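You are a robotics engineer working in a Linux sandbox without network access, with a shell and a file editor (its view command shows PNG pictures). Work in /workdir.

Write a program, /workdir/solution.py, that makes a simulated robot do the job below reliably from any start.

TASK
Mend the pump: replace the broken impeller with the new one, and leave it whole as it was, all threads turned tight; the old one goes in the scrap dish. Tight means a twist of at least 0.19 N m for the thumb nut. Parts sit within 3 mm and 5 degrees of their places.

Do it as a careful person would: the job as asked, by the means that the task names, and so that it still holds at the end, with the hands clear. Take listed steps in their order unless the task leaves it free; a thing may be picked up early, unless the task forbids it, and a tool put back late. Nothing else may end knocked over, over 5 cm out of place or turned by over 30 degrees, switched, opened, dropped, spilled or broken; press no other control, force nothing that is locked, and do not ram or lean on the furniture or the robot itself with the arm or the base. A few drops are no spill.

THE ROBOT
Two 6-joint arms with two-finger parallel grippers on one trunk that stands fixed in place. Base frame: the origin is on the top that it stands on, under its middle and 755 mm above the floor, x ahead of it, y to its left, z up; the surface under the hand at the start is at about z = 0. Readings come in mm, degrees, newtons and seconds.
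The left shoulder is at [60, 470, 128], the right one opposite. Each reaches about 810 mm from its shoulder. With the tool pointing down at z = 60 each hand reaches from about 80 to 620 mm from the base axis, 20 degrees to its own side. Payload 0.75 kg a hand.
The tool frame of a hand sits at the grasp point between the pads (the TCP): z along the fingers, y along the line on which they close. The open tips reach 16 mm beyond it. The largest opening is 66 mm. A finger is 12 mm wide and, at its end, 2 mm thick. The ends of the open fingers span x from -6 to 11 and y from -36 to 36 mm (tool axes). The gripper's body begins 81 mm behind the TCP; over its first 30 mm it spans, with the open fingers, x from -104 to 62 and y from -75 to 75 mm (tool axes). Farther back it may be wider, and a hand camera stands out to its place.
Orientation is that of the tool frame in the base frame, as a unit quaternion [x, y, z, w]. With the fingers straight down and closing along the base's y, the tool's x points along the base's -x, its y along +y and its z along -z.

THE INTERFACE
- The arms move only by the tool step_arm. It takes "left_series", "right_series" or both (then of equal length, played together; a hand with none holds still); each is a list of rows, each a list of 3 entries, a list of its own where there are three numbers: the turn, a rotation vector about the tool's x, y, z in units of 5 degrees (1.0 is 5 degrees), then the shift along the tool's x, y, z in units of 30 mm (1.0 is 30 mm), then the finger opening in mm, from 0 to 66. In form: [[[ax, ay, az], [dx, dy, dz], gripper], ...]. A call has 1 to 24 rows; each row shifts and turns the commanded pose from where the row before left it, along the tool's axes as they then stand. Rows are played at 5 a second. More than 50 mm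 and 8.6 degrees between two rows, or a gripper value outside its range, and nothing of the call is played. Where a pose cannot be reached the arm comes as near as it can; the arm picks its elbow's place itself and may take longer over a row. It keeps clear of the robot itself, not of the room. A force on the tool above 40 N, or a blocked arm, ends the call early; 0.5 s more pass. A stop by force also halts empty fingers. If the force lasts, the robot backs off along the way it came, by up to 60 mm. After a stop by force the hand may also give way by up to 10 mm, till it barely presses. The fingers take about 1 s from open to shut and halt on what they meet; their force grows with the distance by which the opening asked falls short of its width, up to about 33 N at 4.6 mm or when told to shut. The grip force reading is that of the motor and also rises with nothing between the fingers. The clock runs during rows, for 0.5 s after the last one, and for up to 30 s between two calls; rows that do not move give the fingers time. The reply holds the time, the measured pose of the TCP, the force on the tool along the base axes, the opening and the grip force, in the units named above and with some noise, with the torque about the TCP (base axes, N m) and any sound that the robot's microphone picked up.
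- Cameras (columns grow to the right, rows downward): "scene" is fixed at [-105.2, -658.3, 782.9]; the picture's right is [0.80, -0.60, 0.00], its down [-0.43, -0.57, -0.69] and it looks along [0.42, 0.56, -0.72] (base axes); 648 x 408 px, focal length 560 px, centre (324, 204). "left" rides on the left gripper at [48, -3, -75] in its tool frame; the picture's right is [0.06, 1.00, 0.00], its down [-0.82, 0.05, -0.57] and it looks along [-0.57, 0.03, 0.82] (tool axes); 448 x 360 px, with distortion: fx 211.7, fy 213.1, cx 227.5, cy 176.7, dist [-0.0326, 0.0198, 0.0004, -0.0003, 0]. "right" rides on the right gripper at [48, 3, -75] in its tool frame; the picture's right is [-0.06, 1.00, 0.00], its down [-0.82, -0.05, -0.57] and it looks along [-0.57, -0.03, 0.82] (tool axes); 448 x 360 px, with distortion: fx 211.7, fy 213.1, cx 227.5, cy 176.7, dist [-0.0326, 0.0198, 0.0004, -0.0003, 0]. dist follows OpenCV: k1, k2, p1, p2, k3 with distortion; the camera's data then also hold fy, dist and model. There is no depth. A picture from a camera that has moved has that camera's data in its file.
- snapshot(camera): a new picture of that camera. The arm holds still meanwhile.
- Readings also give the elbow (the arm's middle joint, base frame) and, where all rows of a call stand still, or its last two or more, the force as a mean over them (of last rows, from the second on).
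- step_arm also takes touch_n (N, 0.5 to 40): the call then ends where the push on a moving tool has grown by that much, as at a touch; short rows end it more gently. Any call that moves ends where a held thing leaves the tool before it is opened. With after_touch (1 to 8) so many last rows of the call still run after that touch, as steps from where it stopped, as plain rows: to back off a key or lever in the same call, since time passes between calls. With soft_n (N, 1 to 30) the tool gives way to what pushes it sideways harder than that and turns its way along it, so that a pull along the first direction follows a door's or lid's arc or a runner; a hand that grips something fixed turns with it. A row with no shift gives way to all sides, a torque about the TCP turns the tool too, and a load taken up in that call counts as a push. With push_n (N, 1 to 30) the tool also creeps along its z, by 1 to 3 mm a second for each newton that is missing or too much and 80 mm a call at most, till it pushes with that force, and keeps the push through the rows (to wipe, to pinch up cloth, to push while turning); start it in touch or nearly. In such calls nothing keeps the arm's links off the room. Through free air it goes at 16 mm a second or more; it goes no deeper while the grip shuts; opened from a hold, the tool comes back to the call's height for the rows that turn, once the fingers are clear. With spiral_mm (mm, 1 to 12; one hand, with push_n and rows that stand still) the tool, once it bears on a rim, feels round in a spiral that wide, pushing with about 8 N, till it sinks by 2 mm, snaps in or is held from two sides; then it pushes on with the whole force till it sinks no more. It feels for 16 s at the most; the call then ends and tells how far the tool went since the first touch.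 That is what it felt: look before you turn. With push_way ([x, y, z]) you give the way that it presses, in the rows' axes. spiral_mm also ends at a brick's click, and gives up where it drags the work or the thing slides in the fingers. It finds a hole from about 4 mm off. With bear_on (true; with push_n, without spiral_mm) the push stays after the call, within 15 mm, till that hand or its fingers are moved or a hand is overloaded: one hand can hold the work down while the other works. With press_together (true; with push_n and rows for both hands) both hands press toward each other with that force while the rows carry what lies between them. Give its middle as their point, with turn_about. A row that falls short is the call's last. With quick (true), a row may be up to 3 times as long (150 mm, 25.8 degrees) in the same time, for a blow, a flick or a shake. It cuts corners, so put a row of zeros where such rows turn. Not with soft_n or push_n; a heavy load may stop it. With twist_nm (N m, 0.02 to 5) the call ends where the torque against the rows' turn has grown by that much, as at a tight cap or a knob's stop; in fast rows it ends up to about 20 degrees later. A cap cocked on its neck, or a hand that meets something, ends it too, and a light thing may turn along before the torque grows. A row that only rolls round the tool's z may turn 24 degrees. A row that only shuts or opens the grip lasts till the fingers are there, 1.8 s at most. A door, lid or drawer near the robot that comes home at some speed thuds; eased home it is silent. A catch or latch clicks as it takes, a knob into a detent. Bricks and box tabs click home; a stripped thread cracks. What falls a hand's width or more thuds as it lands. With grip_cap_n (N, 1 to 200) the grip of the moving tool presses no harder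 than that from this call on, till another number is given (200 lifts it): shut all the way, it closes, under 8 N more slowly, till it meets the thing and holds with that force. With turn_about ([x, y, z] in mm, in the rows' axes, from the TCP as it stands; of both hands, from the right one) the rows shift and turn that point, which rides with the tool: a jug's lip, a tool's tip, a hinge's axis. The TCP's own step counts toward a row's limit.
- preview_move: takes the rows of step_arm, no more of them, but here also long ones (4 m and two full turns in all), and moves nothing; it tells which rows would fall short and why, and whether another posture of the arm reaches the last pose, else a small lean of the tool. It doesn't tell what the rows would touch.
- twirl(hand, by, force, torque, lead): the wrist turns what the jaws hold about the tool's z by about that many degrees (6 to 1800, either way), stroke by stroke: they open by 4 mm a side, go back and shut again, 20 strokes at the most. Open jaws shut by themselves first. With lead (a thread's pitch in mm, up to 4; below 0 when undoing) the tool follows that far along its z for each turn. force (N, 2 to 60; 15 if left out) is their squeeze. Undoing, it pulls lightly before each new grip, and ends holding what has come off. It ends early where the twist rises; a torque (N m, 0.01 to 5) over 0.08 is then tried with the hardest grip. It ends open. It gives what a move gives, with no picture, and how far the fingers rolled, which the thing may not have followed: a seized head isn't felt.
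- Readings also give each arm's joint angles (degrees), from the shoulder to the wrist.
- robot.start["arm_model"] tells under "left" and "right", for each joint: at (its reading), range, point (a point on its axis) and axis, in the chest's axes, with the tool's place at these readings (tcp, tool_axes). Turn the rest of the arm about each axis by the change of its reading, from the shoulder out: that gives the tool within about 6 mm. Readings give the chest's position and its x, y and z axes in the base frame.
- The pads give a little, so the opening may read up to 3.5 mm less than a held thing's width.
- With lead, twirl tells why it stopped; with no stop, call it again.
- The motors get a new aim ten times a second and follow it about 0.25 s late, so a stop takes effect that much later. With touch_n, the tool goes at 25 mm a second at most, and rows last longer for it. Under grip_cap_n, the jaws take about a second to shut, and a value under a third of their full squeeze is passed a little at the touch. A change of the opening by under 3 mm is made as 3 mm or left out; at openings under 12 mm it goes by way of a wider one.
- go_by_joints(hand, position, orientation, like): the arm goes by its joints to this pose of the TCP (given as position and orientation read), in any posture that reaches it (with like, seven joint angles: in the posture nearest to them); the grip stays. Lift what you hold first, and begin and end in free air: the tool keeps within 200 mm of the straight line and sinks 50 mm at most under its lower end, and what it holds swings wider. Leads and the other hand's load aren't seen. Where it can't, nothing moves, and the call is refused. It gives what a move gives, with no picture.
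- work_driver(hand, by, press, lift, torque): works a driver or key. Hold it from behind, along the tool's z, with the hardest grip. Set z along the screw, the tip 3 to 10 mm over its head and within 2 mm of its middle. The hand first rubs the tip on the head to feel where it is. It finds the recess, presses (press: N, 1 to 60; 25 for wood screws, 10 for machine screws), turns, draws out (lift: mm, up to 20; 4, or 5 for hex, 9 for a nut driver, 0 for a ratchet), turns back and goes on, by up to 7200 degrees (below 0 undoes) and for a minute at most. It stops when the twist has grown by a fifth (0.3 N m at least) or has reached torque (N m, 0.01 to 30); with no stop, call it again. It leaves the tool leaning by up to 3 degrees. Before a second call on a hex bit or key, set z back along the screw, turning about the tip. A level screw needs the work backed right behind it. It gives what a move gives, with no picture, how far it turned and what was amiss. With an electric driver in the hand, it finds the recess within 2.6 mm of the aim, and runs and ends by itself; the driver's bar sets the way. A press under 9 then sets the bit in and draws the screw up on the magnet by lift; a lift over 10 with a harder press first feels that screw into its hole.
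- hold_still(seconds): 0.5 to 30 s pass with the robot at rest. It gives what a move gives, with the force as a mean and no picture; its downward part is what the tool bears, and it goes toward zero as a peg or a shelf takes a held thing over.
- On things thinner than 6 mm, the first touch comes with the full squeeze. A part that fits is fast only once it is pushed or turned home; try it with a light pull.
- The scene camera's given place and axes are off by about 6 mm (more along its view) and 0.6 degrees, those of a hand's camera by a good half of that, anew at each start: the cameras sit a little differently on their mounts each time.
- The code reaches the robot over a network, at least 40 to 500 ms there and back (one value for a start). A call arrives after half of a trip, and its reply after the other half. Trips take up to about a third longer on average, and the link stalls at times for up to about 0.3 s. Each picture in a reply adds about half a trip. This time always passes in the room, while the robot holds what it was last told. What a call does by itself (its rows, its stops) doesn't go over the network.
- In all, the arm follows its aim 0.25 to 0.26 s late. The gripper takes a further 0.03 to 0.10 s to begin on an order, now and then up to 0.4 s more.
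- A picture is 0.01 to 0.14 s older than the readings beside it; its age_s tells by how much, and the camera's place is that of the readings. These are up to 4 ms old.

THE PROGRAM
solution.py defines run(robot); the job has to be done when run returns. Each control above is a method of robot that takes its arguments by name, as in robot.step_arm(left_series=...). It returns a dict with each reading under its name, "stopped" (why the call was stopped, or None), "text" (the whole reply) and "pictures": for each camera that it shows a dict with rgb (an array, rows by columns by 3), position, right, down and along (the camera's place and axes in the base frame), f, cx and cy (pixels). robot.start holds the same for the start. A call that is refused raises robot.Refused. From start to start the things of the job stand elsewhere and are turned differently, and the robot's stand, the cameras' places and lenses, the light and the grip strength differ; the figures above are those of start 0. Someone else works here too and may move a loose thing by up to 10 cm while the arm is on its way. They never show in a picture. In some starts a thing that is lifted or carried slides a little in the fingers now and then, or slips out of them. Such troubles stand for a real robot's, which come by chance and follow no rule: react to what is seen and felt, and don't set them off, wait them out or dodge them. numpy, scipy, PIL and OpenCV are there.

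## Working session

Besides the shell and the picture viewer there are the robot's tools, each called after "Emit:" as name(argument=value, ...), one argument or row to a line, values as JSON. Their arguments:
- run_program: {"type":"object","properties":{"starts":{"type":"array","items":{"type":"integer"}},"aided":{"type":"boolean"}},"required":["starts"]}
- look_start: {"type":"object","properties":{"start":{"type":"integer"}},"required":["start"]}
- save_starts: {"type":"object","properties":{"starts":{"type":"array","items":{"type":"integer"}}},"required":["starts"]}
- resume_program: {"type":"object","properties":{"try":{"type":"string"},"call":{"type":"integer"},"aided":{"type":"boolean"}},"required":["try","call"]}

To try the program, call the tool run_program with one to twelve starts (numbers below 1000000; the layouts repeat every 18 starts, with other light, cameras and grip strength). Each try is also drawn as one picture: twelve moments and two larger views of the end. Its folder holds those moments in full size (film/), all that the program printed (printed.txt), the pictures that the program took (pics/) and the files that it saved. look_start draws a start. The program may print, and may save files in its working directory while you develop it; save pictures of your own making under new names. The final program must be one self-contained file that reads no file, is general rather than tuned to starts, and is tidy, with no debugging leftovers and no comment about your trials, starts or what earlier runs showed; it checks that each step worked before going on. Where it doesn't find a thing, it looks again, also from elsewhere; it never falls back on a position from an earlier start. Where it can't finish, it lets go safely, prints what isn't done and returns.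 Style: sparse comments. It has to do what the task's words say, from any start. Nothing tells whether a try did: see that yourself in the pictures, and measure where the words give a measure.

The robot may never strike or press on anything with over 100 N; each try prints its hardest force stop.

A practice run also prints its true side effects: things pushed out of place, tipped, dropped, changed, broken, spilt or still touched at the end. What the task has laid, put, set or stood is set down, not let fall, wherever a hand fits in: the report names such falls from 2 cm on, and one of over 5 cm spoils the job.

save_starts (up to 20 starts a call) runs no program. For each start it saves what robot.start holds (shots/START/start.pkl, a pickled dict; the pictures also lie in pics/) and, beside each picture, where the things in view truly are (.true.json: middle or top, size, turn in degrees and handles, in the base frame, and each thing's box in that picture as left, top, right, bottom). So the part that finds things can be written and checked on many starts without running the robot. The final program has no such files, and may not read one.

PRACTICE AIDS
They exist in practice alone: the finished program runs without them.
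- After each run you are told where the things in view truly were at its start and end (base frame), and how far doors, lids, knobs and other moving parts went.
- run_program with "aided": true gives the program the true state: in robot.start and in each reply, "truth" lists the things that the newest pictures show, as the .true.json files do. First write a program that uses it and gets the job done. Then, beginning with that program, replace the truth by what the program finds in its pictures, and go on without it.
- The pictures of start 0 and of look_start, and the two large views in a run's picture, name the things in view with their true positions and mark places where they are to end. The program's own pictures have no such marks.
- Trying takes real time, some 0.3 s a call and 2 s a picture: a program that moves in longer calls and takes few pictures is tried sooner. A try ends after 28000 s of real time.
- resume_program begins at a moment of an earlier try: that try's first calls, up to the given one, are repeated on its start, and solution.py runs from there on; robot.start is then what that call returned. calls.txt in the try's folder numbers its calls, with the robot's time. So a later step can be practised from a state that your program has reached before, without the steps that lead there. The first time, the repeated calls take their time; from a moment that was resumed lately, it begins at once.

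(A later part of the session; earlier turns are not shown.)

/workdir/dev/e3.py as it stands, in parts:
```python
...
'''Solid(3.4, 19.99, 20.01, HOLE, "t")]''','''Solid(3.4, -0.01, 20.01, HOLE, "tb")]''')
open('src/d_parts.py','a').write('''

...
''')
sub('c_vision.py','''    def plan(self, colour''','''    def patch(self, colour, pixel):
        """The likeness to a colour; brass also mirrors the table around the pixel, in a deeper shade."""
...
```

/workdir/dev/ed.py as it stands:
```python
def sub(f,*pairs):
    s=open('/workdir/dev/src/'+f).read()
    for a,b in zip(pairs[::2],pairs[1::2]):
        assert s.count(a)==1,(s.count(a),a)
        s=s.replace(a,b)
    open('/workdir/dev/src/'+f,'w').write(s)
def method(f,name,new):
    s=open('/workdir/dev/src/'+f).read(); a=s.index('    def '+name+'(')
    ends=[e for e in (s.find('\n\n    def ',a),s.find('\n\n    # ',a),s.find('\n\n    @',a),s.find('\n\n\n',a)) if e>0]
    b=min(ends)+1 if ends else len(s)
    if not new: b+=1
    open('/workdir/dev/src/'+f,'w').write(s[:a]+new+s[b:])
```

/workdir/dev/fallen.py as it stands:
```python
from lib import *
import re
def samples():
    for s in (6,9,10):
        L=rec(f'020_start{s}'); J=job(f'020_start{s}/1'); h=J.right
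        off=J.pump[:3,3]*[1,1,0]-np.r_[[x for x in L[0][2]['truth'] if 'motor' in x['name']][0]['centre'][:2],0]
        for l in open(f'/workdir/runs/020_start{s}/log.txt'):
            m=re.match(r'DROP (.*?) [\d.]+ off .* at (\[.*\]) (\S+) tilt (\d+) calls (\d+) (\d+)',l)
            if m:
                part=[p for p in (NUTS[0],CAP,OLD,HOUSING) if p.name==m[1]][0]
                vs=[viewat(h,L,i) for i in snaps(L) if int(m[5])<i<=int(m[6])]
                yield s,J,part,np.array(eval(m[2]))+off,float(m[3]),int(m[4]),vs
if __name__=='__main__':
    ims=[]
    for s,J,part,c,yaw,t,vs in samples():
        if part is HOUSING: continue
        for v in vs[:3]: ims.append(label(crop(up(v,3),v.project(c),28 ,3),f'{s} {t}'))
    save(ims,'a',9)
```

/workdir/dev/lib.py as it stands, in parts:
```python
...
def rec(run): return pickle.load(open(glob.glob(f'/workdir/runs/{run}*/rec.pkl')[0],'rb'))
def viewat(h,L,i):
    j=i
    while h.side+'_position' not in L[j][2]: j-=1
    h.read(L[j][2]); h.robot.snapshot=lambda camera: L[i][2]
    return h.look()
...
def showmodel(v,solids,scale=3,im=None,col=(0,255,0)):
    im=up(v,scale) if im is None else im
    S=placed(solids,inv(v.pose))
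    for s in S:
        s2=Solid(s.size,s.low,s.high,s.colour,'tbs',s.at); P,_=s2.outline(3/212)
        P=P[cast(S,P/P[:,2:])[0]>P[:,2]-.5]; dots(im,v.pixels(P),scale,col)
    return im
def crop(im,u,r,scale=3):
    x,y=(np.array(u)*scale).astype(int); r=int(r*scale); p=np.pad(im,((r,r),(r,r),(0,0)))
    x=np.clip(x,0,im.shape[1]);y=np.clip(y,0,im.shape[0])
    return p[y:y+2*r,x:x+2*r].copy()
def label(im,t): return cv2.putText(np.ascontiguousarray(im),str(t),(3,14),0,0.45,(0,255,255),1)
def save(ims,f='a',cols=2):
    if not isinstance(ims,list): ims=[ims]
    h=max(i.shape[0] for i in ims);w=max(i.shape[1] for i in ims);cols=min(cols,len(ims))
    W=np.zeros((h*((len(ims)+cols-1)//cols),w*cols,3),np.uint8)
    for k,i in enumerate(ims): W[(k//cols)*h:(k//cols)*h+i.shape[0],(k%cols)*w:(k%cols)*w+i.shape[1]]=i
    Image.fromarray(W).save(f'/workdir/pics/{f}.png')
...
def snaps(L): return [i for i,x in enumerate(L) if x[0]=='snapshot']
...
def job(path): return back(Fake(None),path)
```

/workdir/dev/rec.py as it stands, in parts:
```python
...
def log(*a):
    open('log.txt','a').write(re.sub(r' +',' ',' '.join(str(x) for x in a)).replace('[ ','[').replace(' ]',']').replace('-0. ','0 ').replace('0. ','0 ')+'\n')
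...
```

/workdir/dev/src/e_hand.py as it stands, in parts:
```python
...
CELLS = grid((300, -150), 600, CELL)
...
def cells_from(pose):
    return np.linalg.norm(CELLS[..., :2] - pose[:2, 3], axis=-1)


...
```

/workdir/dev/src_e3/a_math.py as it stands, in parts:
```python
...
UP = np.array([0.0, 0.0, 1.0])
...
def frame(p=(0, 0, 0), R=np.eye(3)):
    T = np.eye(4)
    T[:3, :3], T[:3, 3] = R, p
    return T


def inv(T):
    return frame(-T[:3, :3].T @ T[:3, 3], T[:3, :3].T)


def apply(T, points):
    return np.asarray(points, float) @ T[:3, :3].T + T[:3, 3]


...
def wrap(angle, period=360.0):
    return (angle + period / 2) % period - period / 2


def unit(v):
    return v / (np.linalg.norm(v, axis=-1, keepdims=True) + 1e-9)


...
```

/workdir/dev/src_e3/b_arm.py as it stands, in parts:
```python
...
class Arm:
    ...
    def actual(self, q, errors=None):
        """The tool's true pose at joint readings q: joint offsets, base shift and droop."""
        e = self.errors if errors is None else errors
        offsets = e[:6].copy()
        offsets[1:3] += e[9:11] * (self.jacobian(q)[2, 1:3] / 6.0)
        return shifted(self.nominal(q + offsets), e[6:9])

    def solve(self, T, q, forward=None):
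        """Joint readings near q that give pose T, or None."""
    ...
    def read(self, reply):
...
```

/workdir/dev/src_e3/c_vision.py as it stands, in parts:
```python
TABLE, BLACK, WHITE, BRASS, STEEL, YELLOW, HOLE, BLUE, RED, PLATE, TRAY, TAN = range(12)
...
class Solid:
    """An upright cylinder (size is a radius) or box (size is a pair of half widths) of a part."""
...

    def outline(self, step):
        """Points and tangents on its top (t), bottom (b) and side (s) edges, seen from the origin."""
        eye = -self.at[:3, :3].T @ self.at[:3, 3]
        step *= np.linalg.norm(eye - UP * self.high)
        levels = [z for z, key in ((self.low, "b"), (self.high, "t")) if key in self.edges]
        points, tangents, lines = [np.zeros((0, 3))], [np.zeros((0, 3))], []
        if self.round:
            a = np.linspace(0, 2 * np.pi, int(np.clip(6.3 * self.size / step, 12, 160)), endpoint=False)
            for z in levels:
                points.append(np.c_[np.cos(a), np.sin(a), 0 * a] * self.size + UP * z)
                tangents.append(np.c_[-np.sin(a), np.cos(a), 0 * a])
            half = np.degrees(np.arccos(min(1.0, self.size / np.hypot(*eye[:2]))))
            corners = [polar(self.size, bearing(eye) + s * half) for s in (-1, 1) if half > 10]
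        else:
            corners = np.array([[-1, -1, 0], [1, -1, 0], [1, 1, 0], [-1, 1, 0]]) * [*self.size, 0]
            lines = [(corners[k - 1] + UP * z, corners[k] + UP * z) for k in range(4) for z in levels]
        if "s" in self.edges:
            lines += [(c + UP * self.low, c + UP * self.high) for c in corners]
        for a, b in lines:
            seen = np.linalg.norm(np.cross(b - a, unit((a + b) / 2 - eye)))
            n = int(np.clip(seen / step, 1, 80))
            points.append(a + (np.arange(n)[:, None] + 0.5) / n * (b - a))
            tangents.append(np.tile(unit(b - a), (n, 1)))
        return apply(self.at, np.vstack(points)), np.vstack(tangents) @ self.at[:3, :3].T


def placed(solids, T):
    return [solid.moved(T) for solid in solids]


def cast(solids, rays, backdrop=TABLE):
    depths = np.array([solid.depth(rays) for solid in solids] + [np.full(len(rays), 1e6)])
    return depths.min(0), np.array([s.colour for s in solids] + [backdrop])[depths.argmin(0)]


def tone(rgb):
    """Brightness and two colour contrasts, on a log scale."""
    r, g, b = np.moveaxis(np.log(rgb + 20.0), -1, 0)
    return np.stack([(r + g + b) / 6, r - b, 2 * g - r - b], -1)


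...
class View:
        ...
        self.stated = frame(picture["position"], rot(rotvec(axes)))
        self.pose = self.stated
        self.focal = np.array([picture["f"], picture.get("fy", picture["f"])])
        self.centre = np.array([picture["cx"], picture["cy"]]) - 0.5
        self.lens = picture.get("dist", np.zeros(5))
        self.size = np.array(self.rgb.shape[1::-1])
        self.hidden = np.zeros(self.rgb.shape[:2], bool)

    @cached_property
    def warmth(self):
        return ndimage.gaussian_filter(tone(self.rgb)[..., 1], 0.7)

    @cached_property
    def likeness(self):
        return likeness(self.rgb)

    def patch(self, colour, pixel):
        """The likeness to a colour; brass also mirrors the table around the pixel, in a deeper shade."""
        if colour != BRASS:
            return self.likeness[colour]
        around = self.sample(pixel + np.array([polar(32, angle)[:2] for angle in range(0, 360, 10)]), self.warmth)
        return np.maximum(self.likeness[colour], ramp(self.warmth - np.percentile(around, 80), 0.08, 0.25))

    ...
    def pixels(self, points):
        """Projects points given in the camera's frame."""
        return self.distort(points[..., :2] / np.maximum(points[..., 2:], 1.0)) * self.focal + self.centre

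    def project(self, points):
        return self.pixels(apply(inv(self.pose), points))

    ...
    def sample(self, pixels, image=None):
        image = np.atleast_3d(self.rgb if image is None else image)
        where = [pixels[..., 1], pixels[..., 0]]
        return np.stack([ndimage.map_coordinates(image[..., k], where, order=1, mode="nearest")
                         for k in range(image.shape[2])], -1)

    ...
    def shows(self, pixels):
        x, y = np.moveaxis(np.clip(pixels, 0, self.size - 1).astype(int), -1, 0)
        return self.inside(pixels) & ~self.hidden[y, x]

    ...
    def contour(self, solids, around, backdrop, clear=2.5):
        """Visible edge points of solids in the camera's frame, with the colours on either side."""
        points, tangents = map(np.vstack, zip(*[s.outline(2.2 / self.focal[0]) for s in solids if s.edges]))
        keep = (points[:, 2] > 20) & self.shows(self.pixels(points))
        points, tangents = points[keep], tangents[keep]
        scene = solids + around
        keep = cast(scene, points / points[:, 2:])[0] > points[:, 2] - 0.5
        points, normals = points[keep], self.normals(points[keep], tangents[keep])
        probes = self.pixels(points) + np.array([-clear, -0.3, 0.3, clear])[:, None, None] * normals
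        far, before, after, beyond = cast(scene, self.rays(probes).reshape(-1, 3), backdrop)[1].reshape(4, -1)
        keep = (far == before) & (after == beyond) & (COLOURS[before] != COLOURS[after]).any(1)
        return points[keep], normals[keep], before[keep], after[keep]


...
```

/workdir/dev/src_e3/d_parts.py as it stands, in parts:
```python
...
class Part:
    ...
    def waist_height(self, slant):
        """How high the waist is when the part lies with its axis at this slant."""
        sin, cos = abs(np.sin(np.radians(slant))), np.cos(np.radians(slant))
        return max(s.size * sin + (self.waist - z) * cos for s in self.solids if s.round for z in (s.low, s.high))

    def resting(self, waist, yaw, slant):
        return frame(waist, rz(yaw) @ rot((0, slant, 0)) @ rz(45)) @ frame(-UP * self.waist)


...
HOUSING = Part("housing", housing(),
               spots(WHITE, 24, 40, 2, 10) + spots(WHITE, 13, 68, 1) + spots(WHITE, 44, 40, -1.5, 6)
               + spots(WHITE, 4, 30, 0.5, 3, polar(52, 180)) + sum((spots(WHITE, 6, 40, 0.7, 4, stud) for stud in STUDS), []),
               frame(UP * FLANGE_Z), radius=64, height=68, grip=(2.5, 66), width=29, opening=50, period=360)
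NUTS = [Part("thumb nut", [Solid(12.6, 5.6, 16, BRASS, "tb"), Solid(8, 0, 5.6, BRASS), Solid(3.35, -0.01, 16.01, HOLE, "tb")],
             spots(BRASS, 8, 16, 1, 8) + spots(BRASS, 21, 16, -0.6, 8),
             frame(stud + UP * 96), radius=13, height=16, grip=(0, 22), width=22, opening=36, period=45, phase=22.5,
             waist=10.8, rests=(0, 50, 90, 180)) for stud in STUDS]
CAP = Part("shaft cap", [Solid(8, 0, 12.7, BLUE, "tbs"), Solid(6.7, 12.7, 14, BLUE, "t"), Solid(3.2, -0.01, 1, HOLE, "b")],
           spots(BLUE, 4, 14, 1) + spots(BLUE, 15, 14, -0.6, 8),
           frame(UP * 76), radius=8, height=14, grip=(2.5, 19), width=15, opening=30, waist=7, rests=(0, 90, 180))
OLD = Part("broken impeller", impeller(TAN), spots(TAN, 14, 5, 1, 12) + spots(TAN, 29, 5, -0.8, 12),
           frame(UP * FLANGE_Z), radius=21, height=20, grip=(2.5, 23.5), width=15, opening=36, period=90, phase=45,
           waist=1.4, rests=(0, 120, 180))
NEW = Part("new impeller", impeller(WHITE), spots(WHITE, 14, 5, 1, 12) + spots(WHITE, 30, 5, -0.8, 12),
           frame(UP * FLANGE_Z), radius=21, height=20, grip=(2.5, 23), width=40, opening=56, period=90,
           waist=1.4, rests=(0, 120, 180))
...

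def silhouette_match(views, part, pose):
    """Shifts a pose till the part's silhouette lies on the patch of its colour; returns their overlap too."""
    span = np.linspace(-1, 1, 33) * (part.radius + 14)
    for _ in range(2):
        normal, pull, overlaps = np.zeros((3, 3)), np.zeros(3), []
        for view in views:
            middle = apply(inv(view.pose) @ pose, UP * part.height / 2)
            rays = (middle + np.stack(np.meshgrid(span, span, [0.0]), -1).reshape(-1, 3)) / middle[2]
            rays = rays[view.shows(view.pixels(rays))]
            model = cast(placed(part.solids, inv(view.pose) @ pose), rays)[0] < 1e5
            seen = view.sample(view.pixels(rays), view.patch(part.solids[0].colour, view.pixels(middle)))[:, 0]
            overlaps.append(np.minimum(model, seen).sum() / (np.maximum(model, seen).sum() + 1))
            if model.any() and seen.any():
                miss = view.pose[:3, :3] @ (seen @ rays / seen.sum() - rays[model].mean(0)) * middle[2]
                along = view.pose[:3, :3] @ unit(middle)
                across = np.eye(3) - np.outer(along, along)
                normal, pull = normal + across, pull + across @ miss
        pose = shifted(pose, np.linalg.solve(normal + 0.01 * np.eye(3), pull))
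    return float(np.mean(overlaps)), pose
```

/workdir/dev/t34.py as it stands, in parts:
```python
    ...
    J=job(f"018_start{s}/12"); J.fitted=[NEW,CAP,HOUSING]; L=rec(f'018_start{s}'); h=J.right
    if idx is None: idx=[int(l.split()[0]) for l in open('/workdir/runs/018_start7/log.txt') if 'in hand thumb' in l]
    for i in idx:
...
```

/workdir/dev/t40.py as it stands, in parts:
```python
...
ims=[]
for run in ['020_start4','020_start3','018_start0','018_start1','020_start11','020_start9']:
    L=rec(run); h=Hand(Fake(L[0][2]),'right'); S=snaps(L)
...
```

View /workdir/pics/a.png

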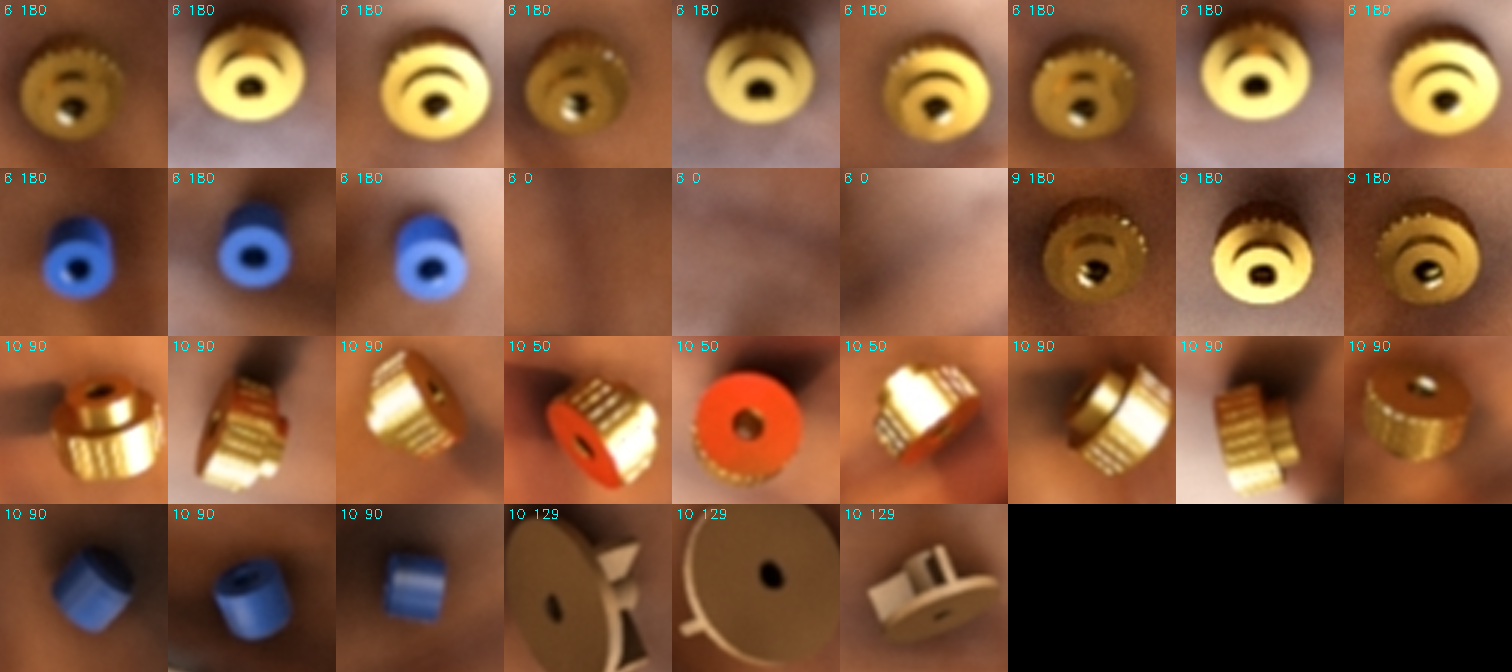

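```bash
cd /workdir/dev && python3 - <<'E'
s=open('src/d_parts.py').read()
a=s.index('def silhouette_match')
s=s[:a]+'''def faces(solids, rays):
    """Numbers the face that each ray meets, from 1; an end and a side are told apart."""
    depths = np.array([solid.depth(rays) for solid in solids])
    first, depth, numbers = depths.argmin(0), depths.min(0), np.zeros(len(rays), int)
    for k, solid in enumerate(solids):
        hit = (first == k) & np.isfinite(depth)
        z = apply(inv(solid.at), rays[hit] * depth[hit, None])[:, 2]
        numbers[hit] = 1 + 2 * k + (np.minimum(z - solid.low, solid.high - z) < 1e-3)
    return numbers


def recognise(views, part, waist, attitudes):
    """Ranks resting attitudes by how well their faces explain the pictures: share explained, pose."""
    step, half, play = (part.radius + 7) / 22, 22, 9
    span = np.arange(-half - play, half + play + 1) * step
    crops = []
    for view in views:
        middle = apply(inv(view.pose), waist)
        rays = (middle + np.stack(np.meshgrid(span, span, [0.0]), -1)[:, :, 0]) / middle[2]
        shown = view.shows(view.pixels(rays))[..., None]
        image = tone(view.sample(view.pixels(rays)))
        image = (image - (image * shown).sum((0, 1)) / (shown.sum() + 1)) * shown
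        windows = np.lib.stride_tricks.sliding_window_view(image.astype(np.float32), (2 * half + 1,) * 2, (0, 1))
        crops.append((view, rays, windows.reshape(-1, (2 * half + 1) ** 2), (image ** 2).sum() + 1e-6, shown.sum() + 1))
    ranked = []
    for attitude in attitudes:
        pose, shares, normal, pull = part.resting(waist, *attitude), [], 1e-3 * np.eye(3), 1e-3 * waist
        for view, rays, windows, variance, size in crops:
            numbers = faces(placed(part.solids, inv(view.pose) @ pose), rays[play:-play, play:-play].reshape(-1, 3))
            masks = (numbers[:, None] == np.unique(numbers[numbers > 0])).astype(np.float32)
            sums = (windows @ masks).reshape(-1, 3, masks.shape[1])
            explained = (sums ** 2 / (masks.sum(0) + 2)).sum((1, 2)) + (sums.sum(2) ** 2).sum(1) / max(size - masks.sum(), 500)
            i, j = divmod(explained.argmax(), 2 * play + 1)
            along = view.pose[:3, :3] @ unit(rays[half + i, half + j])
            across = np.eye(3) - np.outer(along, along)
            normal, pull = normal + across, pull + across @ view.pose[:3, 3]
            shares.append(explained.max() / variance)
        ranked.append((float(np.mean(shares)), attitude, np.linalg.solve(normal, pull)))
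    return sorted(ranked, key=lambda entry: -entry[0])
'''
open('src/d_parts.py','w').write(s)
E
cat > t42.py <<'E'
from fallen import *
import time
ims=[]
for s,J,part,c,yaw,t,vs in samples():
    if part is HOUSING or (s==6 and part is OLD): continue
    vs=vs[:3]; t0=time.time(); p=c+[1,-1,0]
    att=[(y,r) for r in part.rests for y in (range(0,360,15) if r%180 else range(0,90,15) if part.period==90 else [0])]
    for it in range(3):
        R=recognise(vs,part,p,att); p=R[0][2]
    seen=[];out=[]
    for sc,(y,r),w in R:
        if not any(r==r2 and (abs(wrap(y-y2))<60 or r%180==0) for y2,r2 in seen): seen.append((y,r)); out.append(f'{sc:.3f} {r}/{y} z{w[2]-part.waist_height(r):.1f}')
    print(s,part.name[-3:],t,yaw,' | '.join(out[:4]),round(time.time()-t0,1))
    for v in vs:
        ims.append(label(crop(showmodel(v,placed(part.solids,part.resting(p,*R[0][1])),3),v.project(p),28 ,3),f'{s} {t}'))
save(ims,'a',9)
E
python3 t42.py
```

```text
6 nut 180 -170.0 0.549 180/0 z-1.4 | 0.523 0/0 z-6.4 | 0.474 50/30 z-7.0 | 0.466 90/15 z-8.2 0.5
6 nut 180 -92.0 0.586 180/0 z-0.7 | 0.564 0/0 z-6.3 | 0.512 50/345 z-6.8 | 0.511 90/15 z-8.1 0.5
6 nut 180 6.0 0.564 180/0 z-1.9 | 0.536 0/0 z-6.9 | 0.493 50/15 z-8.0 | 0.475 90/0 z-8.2 0.5
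6 cap 180 -32.0 0.776 180/0 z-0.9 | 0.763 0/0 z0.4 | 0.722 90/330 z-1.0 | 0.721 90/75 z-1.0 0.2
9 nut 180 165.0 0.605 180/0 z1.0 | 0.555 0/0 z-4.0 | 0.501 50/345 z-6.8 | 0.479 50/45 z-5.7 0.5
10 nut 90 -8.0 0.378 90/270 z-5.0 | 0.354 90/180 z0.8 | 0.352 180/0 z1.1 | 0.342 90/90 z-4.2 0.5
10 nut 50 -56.0 0.484 50/195 z-0.4 | 0.435 90/195 z0.1 | 0.431 180/0 z-2.3 | 0.423 90/30 z-3.5 0.5
10 nut 90 33.0 0.391 180/0 z-0.3 | 0.364 50/345 z-3.4 | 0.360 90/300 z-5.7 | 0.358 90/120 z-5.0 0.5
10 cap 90 -44.0 0.778 90/45 z-0.1 | 0.772 90/225 z-0.1 | 0.760 0/0 z0.5 | 0.758 180/0 z-0.8 0.2
10 ler 129 -82.0 0.236 120/30 z-2.8 | 0.227 0/60 z2.6 | 0.187 180/0 z-6.8 | 0.177 120/90 z-13.5 0.4
```

View /workdir/pics/a.png

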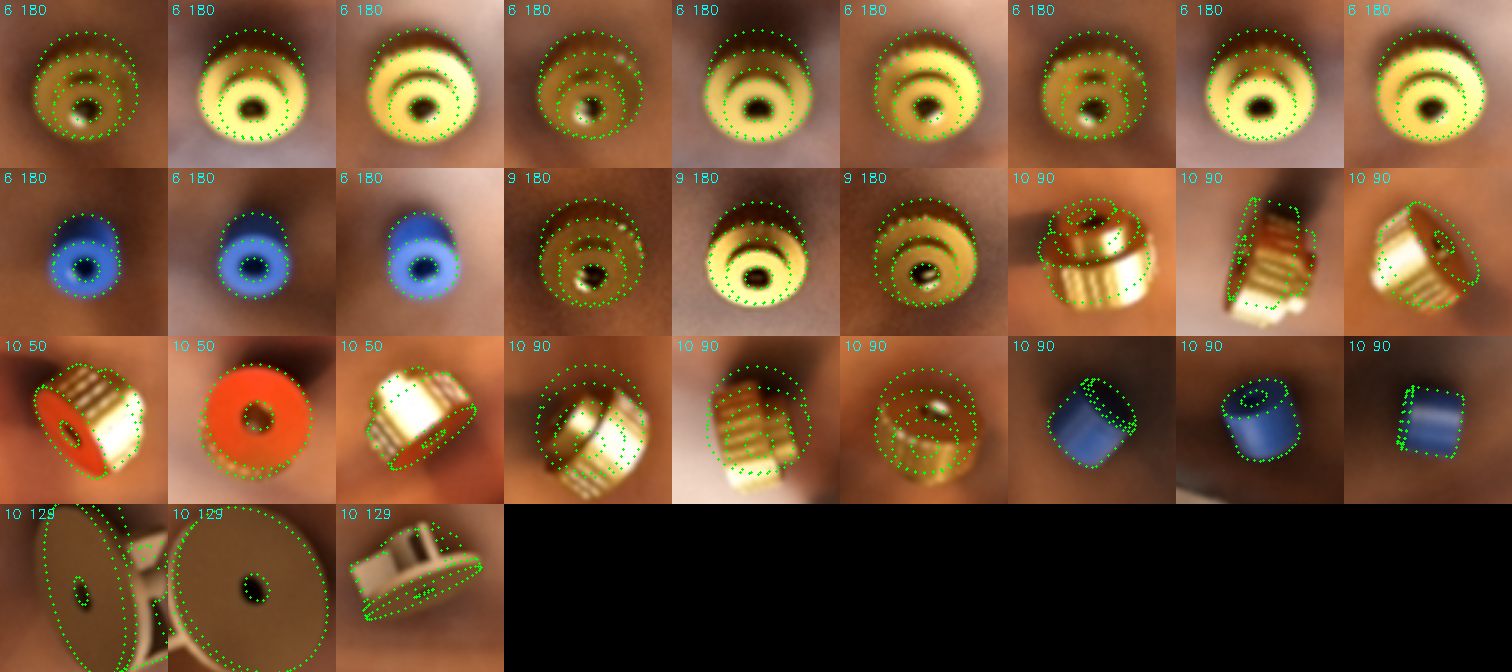

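```bash
cd /workdir/dev && python3 - <<'E'
s=open('src/d_parts.py').read()
a=s.index('def faces')
s=s[:a]+'''def recognise(views, part, waists, attitudes):
    """Ranks resting attitudes by how well all their edges run along the pictures' grain, each at its best place."""
    ranked = []
    for yaw, slant in attitudes:
        places = waists + UP * part.waist_height(slant)
        middle, scores = places.mean(0), np.zeros(len(places))
        for view in views:
            solids = placed(part.solids, inv(view.pose) @ part.resting(middle, yaw, slant))
            points, tangents = map(np.vstack, zip(*[solid.outline(2.0 / view.focal[0], "tbs") for solid in solids]))
            keep = (cast(solids, points / points[:, 2:])[0] > points[:, 2] - 0.3) & view.shows(view.pixels(points))
            normals = view.normals(points[keep], tangents[keep]) @ [1, 1j]
            pixels = view.pixels(points[keep]) + (view.project(places) - view.project(middle))[:, None]
            x, y = np.moveaxis(np.clip(pixels.round(), 0, view.size - 1).astype(int), -1, 0)
            scores += (view.grain[y, x] @ normals.conj() ** 2).real
        ranked.append((float(scores.max()) / len(views), yaw, slant, places[scores.argmax()]))
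    return sorted(ranked, key=lambda entry: -entry[0])
'''
open('src/d_parts.py','w').write(s)
from ed import *
sub('c_vision.py','''    def outline(self, step):''','''    def outline(self, step, edges):''','if key in self.edges]','if key in edges]','if "s" in self.edges:','if "s" in edges:','s.outline(2.2 / self.focal[0])','s.outline(2.2 / self.focal[0], s.edges)',
'''    @cached_property
    def warmth(self):
        return ndimage.gaussian_filter(tone(self.rgb)[..., 1], 0.7)
''','''    @cached_property
    def grain(self):
        """Each pixel's edge as a complex number: twice its direction, and its clearness from 0 to 1."""
        image = np.log(self.rgb + 20)
        slope = ndimage.gaussian_filter(image, (SIG, SIG, 0), (0, 1, 0)) + 1j * ndimage.gaussian_filter(image, (SIG, SIG, 0), (1, 0, 0))
        return (slope ** 2).sum(2) / ((np.abs(slope) ** 2).sum(2) + EPS ** 2)
''')
method('c_vision.py','patch','')
E
sed -i 's/s2.outline(3\/212)/s2.outline(3\/212,"tbs")/' lib.py
cat > t42.py <<'E'
from fallen import *
import time,lib
S=[x for x in samples() if not(x[2] is HOUSING or (x[0]==6 and x[2] is OLD))]
for lib.SIG,lib.EPS in ((0.8,0.1),(0.8,0.05),(0.8,0.2)):
  ims=[]; print(lib.SIG,lib.EPS)
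  for s,J,part,c,yaw,t,vs in S:
    vs=vs[:3]; t0=time.time(); p=c*[1,1,0]
    for v in vs: v.__dict__.pop('grain',None)
    att=[(y,r) for r in part.rests for y in (range(0,360,15) if r%180 else range(0,90,15) if part.period==90 else [0])]
    R=recognise(vs,part,p+np.mgrid[-8:8.1:.8,-8:8.1:.8,-2:2.1:1].reshape(3,-1).T,att); p=R[0][3]
    seen=[];out=[]
    for sc,y,r,w in R:
        if not any(r==r2 and (abs(wrap(y-y2))<60 or r%180==0) for y2,r2 in seen): seen.append((y,r)); out.append(f'{sc:.1f} {r}/{y} z{w[2]-part.waist_height(r):.0f}')
    print(s,part.name[-3:],t,yaw,' | '.join(out[:4]),round(time.time()-t0,1))
    for v in vs:
        ims.append(label(crop(showmodel(v,placed(part.solids,part.resting(p,*R[0][1:3])),3),v.project(p),28 ,3),f'{s} {t}'))
  if lib.EPS==.1: save(ims,'a',9)
E
python3 t42.py
```

```text
0.8 0.1
6 nut 180 -170.0 89.6 180/0 z-1 | 43.4 0/0 z-2 | 37.3 50/180 z-2 | 35.2 50/105 z-1 1.3
6 nut 180 -92.0 81.6 180/0 z-1 | 40.0 0/0 z-2 | 34.0 50/300 z-2 | 31.8 50/180 z-1 1.3
6 nut 180 6.0 90.9 180/0 z-2 | 42.0 0/0 z-2 | 33.8 50/90 z-2 | 33.7 50/15 z-2 1.2
6 cap 180 -32.0 70.3 0/0 z-1 | 56.4 180/0 z-2 | 39.2 90/75 z-1 | 38.9 90/315 z0 0.5
9 nut 180 165.0 84.3 180/0 z1 | 47.9 0/0 z-2 | 31.5 50/180 z0 | 31.4 50/315 z-1 1.2
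10 nut 90 -8.0 50.4 90/270 z-1 | 37.8 90/75 z-1 | 32.2 180/0 z-2 | 31.0 0/0 z1 1.1
10 nut 50 -56.0 59.8 50/195 z-1 | 34.4 180/0 z-2 | 32.0 0/0 z-2 | 30.8 50/45 z-1 1.2
10 nut 90 33.0 49.6 90/300 z-2 | 39.5 90/120 z-1 | 29.6 50/30 z-1 | 28.2 50/330 z-2 1.2
10 cap 90 -44.0 58.4 0/0 z1 | 55.8 90/225 z0 | 54.1 90/45 z0 | 39.2 90/315 z0 0.5
10 ler 129 -82.0 65.4 120/30 z-2 | 34.4 180/15 z-2 | 29.1 0/75 z2 | 22.1 120/255 z2 1.3
0.8 0.05
6 nut 180 -170.0 104.2 180/0 z-1 | 54.8 0/0 z-2 | 45.2 50/195 z-1 | 42.4 50/105 z-2 1.0
6 nut 180 -92.0 98.4 180/0 z-1 | 50.0 0/0 z-2 | 42.8 50/300 z-2 | 39.9 50/180 z-2 1.0
6 nut 180 6.0 103.9 180/0 z-2 | 52.9 0/0 z-2 | 41.8 50/165 z-2 | 41.2 50/300 z-2 1.0
6 cap 180 -32.0 85.8 0/0 z-1 | 61.5 180/0 z-2 | 46.5 90/75 z-2 | 44.5 90/315 z0 0.5
9 nut 180 165.0 95.6 180/0 z1 | 56.6 0/0 z-2 | 39.7 50/315 z-1 | 37.5 50/15 z-2 1.0
10 nut 90 -8.0 58.6 90/270 z-1 | 45.2 90/75 z-1 | 41.6 180/0 z-2 | 39.7 0/0 z1 1.0
10 nut 50 -56.0 69.0 50/195 z-1 | 45.6 180/0 z-1 | 40.5 0/0 z-2 | 38.5 50/255 z-1 1.0
10 nut 90 33.0 58.7 90/300 z-2 | 46.6 90/120 z-1 | 39.0 50/30 z-2 | 36.0 50/330 z-2 1.0
10 cap 90 -44.0 67.3 0/0 z1 | 62.0 90/225 z0 | 59.8 90/45 z0 | 47.1 90/315 z0 0.4
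10 ler 129 -82.0 83.1 120/30 z-2 | 46.0 180/60 z-2 | 44.1 0/75 z2 | 32.4 120/255 z2 1.3
0.8 0.2
6 nut 180 -170.0 65.3 180/0 z-1 | 29.5 0/0 z-2 | 26.4 50/180 z-2 | 25.8 50/105 z-1 1.0
6 nut 180 -92.0 55.7 180/0 z-1 | 25.8 0/0 z-2 | 22.5 50/165 z-1 | 21.4 50/300 z-2 1.0
6 nut 180 6.0 66.8 180/0 z-2 | 29.7 0/0 z0 | 25.5 50/255 z-2 | 25.3 50/15 z-2 1.0
6 cap 180 -32.0 46.5 0/0 z0 | 43.5 180/0 z-2 | 27.7 90/315 z0 | 27.6 90/75 z0 0.4
9 nut 180 165.0 65.9 180/0 z1 | 34.9 0/0 z-2 | 23.5 50/255 z1 | 23.4 50/120 z-1 1.0
10 nut 90 -8.0 35.7 90/270 z-1 | 25.8 90/75 z-1 | 22.1 180/0 z-2 | 19.5 0/0 z1 1.0
10 nut 50 -56.0 42.8 50/195 z-1 | 23.9 180/0 z-2 | 22.7 50/45 z-1 | 20.9 0/0 z-2 1.0
10 nut 90 33.0 35.8 90/300 z-2 | 29.0 90/120 z-1 | 18.4 50/330 z-2 | 17.6 50/30 z-1 1.1
10 cap 90 -44.0 41.4 0/0 z1 | 41.4 90/225 z0 | 40.4 90/45 z0 | 26.5 90/315 z2 0.5
10 ler 129 -82.0 43.1 120/30 z-2 | 21.7 180/15 z-2 | 19.1 0/45 z-1 | 14.3 120/270 z0 1.3
```

View /workdir/pics/a.png

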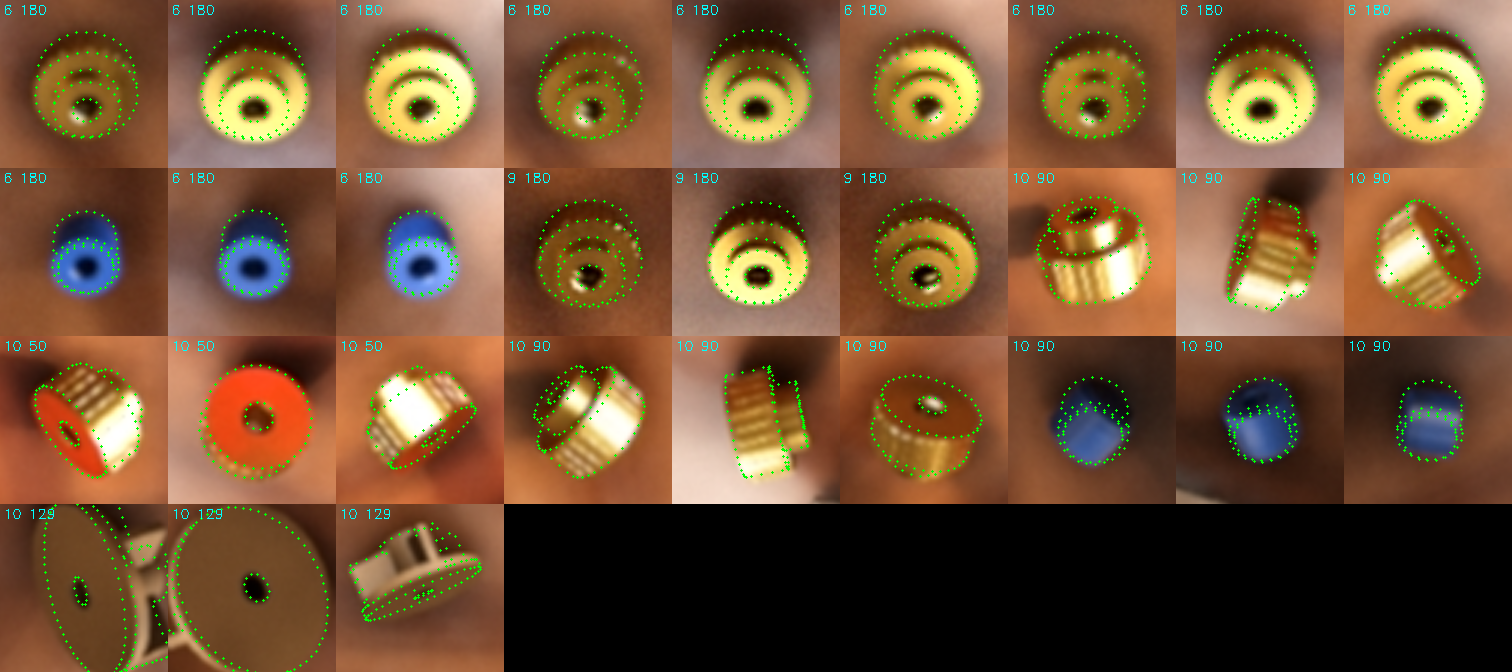

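```bash
cd /workdir/dev && python3 - <<'E'
from ed import *
sub('d_parts.py','''[solid.outline(2.0 / view.focal[0], "tbs") for solid in solids]''','''[s.outline(2.0 / view.focal[0], "tbs") for s in solids if s.high - s.low > 2]''',
'''(view.grain[y, x] @ normals.conj() ** 2).real''','''(view.grain[y, x] @ normals.conj() ** 2).real - 0.2 * len(normals)''',
'''Solid(3.2, -0.01, 1, HOLE, "b")''','''Solid(3.2, -0.01, 8, HOLE)''')
sub('c_vision.py','(SIG, SIG, 0), (0, 1','(0.8, 0.8, 0), (0, 1','(SIG, SIG, 0), (1, 0','(0.8, 0.8, 0), (1, 0','EPS ** 2','0.01')
E
cat > t42.py <<'E'
from fallen import *
import time,lib
S=[x for x in samples() if not(x[2] is HOUSING or (x[0]==6 and x[2] is OLD))]
for run in ('018_start0','018_start7'):
    L=rec(run); J=job(run+'/10'); SN=snaps(L)
    for l in open(f'/workdir/runs/{run}/log.txt'):
        m=re.match(r'(\d+) \d+ r found (.*?) \d',l)
        if m and m[2]!='housing':
            part=[p for p in (NUTS[0],CAP,OLD,NEW) if p.name==m[2]][0]; k=SN.index(int(m[1])); vs=[viewat(J.right,L,i) for i in SN[k-1:k+1]]
            c=J.right.actual(vs[1].q)[:3,3]*[1,1,0]+UP*{OLD:4,NEW:6}.get(part,0); S.append((run,J,part,c,0,0,vs))
ims=[]
for s,J,part,c,yaw,t,vs in S:
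    vs=vs[:3]; t0=time.time(); p=c*[1,1,t==0]
    att=[(y,r) for r in part.rests for y in (range(0,360,15) if r%180 else range(0,90,10) if part.period==90 else [0])]
    R=recognise(vs,part,p+np.mgrid[-8:8.1:.8,-8:8.1:.8,-2:2.1:1].reshape(3,-1).T,att); p0=p;p=R[0][3]
    seen=[];out=[]
    for sc,y,r,w in R:
        if not any(r==r2 and (abs(wrap(y-y2))<60 or r%180==0) for y2,r2 in seen): seen.append((y,r)); out.append(f'{sc:.1f} {r}/{y} z{w[2]-part.waist_height(r)-p0[2]:.0f}')
    print(s,part.name[-3:],t,(p-p0)[:2],' | '.join(out[:4]),round(time.time()-t0,1))
    for v in vs:
        ims.append(label(crop(showmodel(v,placed(part.solids,part.resting(p,*R[0][1:3])),3),v.project(p),28 ,3),f'{s} {t}'))
save(ims,'a',9)
E
python3 t42.py
```

```text
6 nut 180 [-4.  -0.8] 60.0 180/0 z-1 | 23.1 0/0 z-2 | 13.6 50/180 z-2 | 11.8 50/105 z-1 1.2
6 nut 180 [-3.2  0.8] 52.1 180/0 z-1 | 19.5 0/0 z-2 | 10.5 50/300 z-2 | 8.3 50/180 z-1 1.2
6 nut 180 [-4.  -0.8] 61.4 180/0 z-2 | 21.4 0/0 z-2 | 10.6 50/120 z-2 | 10.3 50/15 z-2 1.2
6 cap 180 [-2.4 -0.8] 41.9 180/0 z-2 | 36.3 0/0 z0 | 13.7 90/225 z-1 | 13.5 90/75 z-1 0.3
9 nut 180 [0.8 0. ] 56.2 180/0 z1 | 28.5 0/0 z-2 | 9.2 50/180 z0 | 8.8 50/120 z-1 1.2
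10 nut 90 [ 4.8 -4. ] 23.6 90/270 z-1 | 10.8 0/0 z1 | 10.0 90/75 z-1 | 7.0 50/0 z-1 1.2
10 nut 50 [ 2.4 -2.4] 36.6 50/195 z-1 | 11.9 0/0 z-2 | 7.8 50/45 z-1 | 7.5 50/255 z-1 1.2
10 nut 90 [ 5.6 -1.6] 23.7 90/300 z-2 | 12.7 90/120 z-1 | 6.6 50/30 z-1 | 5.0 50/330 z-2 1.2
10 cap 90 [1.6 0.8] 27.0 90/225 z0 | 23.7 90/45 z0 | 23.3 0/0 z1 | 20.0 180/0 z0 0.3
10 ler 129 [-5.6 -4.8] 28.4 120/30 z-2 | 4.1 180/60 z-2 | -12.5 120/120 z-2 | -13.1 120/255 z2 1.6
018_start0 ler 0 [ 0.  -1.6] 132.7 0/30 z-1 | 4.7 180/50 z-2 | -3.0 120/120 z-2 | -5.2 120/345 z-2 1.2
018_start0 ler 0 [3.2 1.6] 151.5 0/30 z2 | 22.8 180/60 z-2 | 6.2 120/45 z-2 | -7.8 120/300 z-1 1.3
018_start0 cap 0 [-0.8  0. ] 38.9 0/0 z-1 | 32.5 180/0 z-2 | 19.7 90/0 z1 | 14.6 90/90 z-2 0.3
018_start0 nut 0 [-0.8 -2.4] 46.0 0/0 z0 | 22.7 50/285 z0 | 20.8 50/225 z-1 | 19.5 50/120 z-2 0.8
018_start0 nut 0 [-0.8  0. ] 62.7 0/0 z1 | 35.6 50/195 z1 | 32.6 50/285 z-2 | 31.6 50/135 z0 0.8
018_start0 nut 0 [ 0.  -0.8] 42.5 0/0 z-2 | 16.8 180/0 z1 | 16.2 50/180 z-2 | 15.3 50/255 z-1 0.8
018_start0 nut 0 [0.8 0. ] 45.0 0/0 z-2 | 18.7 50/180 z-2 | 18.2 180/0 z2 | 17.8 50/240 z-2 0.8
018_start0 ler 0 [-0.8  0. ] 131.2 0/30 z0 | 3.6 180/50 z-2 | -4.1 120/120 z-2 | -6.5 120/345 z-2 1.2
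018_start7 ler 0 [-0.8 -1.6] 104.8 0/30 z1 | 0.5 180/60 z-2 | -9.7 120/120 z-2 | -14.0 120/15 z1 1.2
018_start7 ler 0 [0.8 0.8] 154.7 0/30 z-1 | 28.5 180/70 z-2 | 14.1 120/45 z-2 | -6.6 120/255 z2 1.2
018_start7 cap 0 [-0.8  0. ] 37.4 0/0 z1 | 31.5 180/0 z-1 | 17.7 90/345 z2 | 16.6 90/105 z-1 0.3
018_start7 nut 0 [-1.6 -0.8] 41.5 0/0 z0 | 20.5 50/165 z1 | 20.5 50/255 z0 | 16.8 50/330 z-2 0.8
018_start7 nut 0 [-0.8 -1.6] 43.1 0/0 z0 | 24.9 50/165 z2 | 22.4 50/255 z1 | 16.2 50/105 z-1 0.8
018_start7 nut 0 [-0.8  0. ] 42.2 0/0 z-1 | 24.9 50/240 z0 | 20.5 50/180 z-2 | 18.6 50/120 z-1 0.8
018_start7 ler 0 [0. 0.] 97.5 0/30 z2 | -0.9 180/50 z-2 | -10.7 120/120 z0 | -13.0 120/0 z1 1.2
```

```bash
cd /workdir/dev && cat > t43.py <<'E'
from lib import *
ims=[]
for run in ('018_start0','018_start1','018_start5','018_start7','018_start2','018_start8'):
    J=job(run+'/7'); L=rec(run)
    im=np.zeros(CELLS.shape[:2]+(3,),np.uint8)
    im[...,0]=(J.right.floor[TABLE]>0)*160; im[...,1]=(J.left.floor[TABLE]>0)*160; im[...,2]=(J.left.floor[TRAY]>0)*150+(J.right.floor[TRAY]>0)*100
    for p,r in [(J.pump,63),(J.dish,55)]+[(p,k.radius) for k,p in J.lying.items()]+[(frame(J.right.shoulder),10),(frame(J.left.shoulder),10)]:
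        im[np.abs(cells_from(p)-r)<3]=255
    ims.append(label(cv2.resize(im[::-1,::-1][20:200],None,fx=2,fy=2,interpolation=0),run))
save(ims,'a',3)
for t in L[0][2]['truth']: print({k:v for k,v in t.items() if k not in('box','boxes')})
E
python3 t43.py | cut -c1-200
```

```text
{'name': 'drain pump motor', 'centre': [311.0, -109.0, 52.0], 'size': [150.0, 136.0, 103.0], 'yaw': -131.0, 'tilt': 0, 'foot_top_z': [0.0, 103.0]}
{'name': 'new impeller', 'centre': [250.0, 99.0, 16.0], 'size': [42.0, 42.0, 20.0], 'yaw': -12.0, 'tilt': 0, 'foot_top_z': [6.0, 26.0]}
{'name': 'pump housing', 'centre': [310.0, -108.0, 90.0], 'size': [112.0, 126.0, 68.0], 'yaw': -131.0, 'tilt': 0, 'foot_top_z': [56.0, 124.0]}
{'name': 'thumb nut', 'centre': [350.0, -144.0, 104.0], 'size': [25.0, 25.0, 16.0], 'yaw': -131.0, 'tilt': 0, 'foot_top_z': [96.0, 112.0]}
{'name': 'thumb nut', 'centre': [326.0, -59.0, 104.0], 'size': [25.0, 25.0, 16.0], 'yaw': -131.0, 'tilt': 0, 'foot_top_z': [96.0, 112.0]}
{'name': 'thumb nut', 'centre': [263.0, -130.0, 104.0], 'size': [25.0, 25.0, 16.0], 'yaw': -131.0, 'tilt': 0, 'foot_top_z': [96.0, 112.0]}
{'name': 'scrap dish', 'centre': [218.0, -338.0, 15.0], 'size': [130.0, 100.0, 30.0], 'yaw': -99.0, 'tilt': 0, 'foot_top_z': [0.0, 30.0]}
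{'name': 'sparkling water jug', 'centre': [585.0, -460.0, 65.0], 'size': [115.0, 72.0, 130.0], 'yaw': 0.0, 'tilt': 0, 'foot_top_z': [0.0, 130.0], 'handles': [[635.0, -460.0, 75.0]]}
{'name': 'juice jug', 'centre': [585.0, 260.0, 65.0], 'size': [123.0, 80.0, 130.0], 'yaw': 0.0, 'tilt': 0, 'foot_top_z': [0.0, 130.0], 'handles': [[639.0, 260.0, 75.0]]}
{'name': 'drain pump leaflet', 'centre': [545.0, -100.0, 133.0], 'size': [420.0, 193.0, 265.0], 'yaw': -90.0, 'tilt': 0, 'foot_top_z': [0.0, 265.0]}
{'name': 'pump spares tray', 'centre': [275.0, 150.0, 8.0], 'size': [270.0, 340.0, 16.0], 'yaw': -90.0, 'tilt': 0, 'foot_top_z': [0.0, 16.0]}
```

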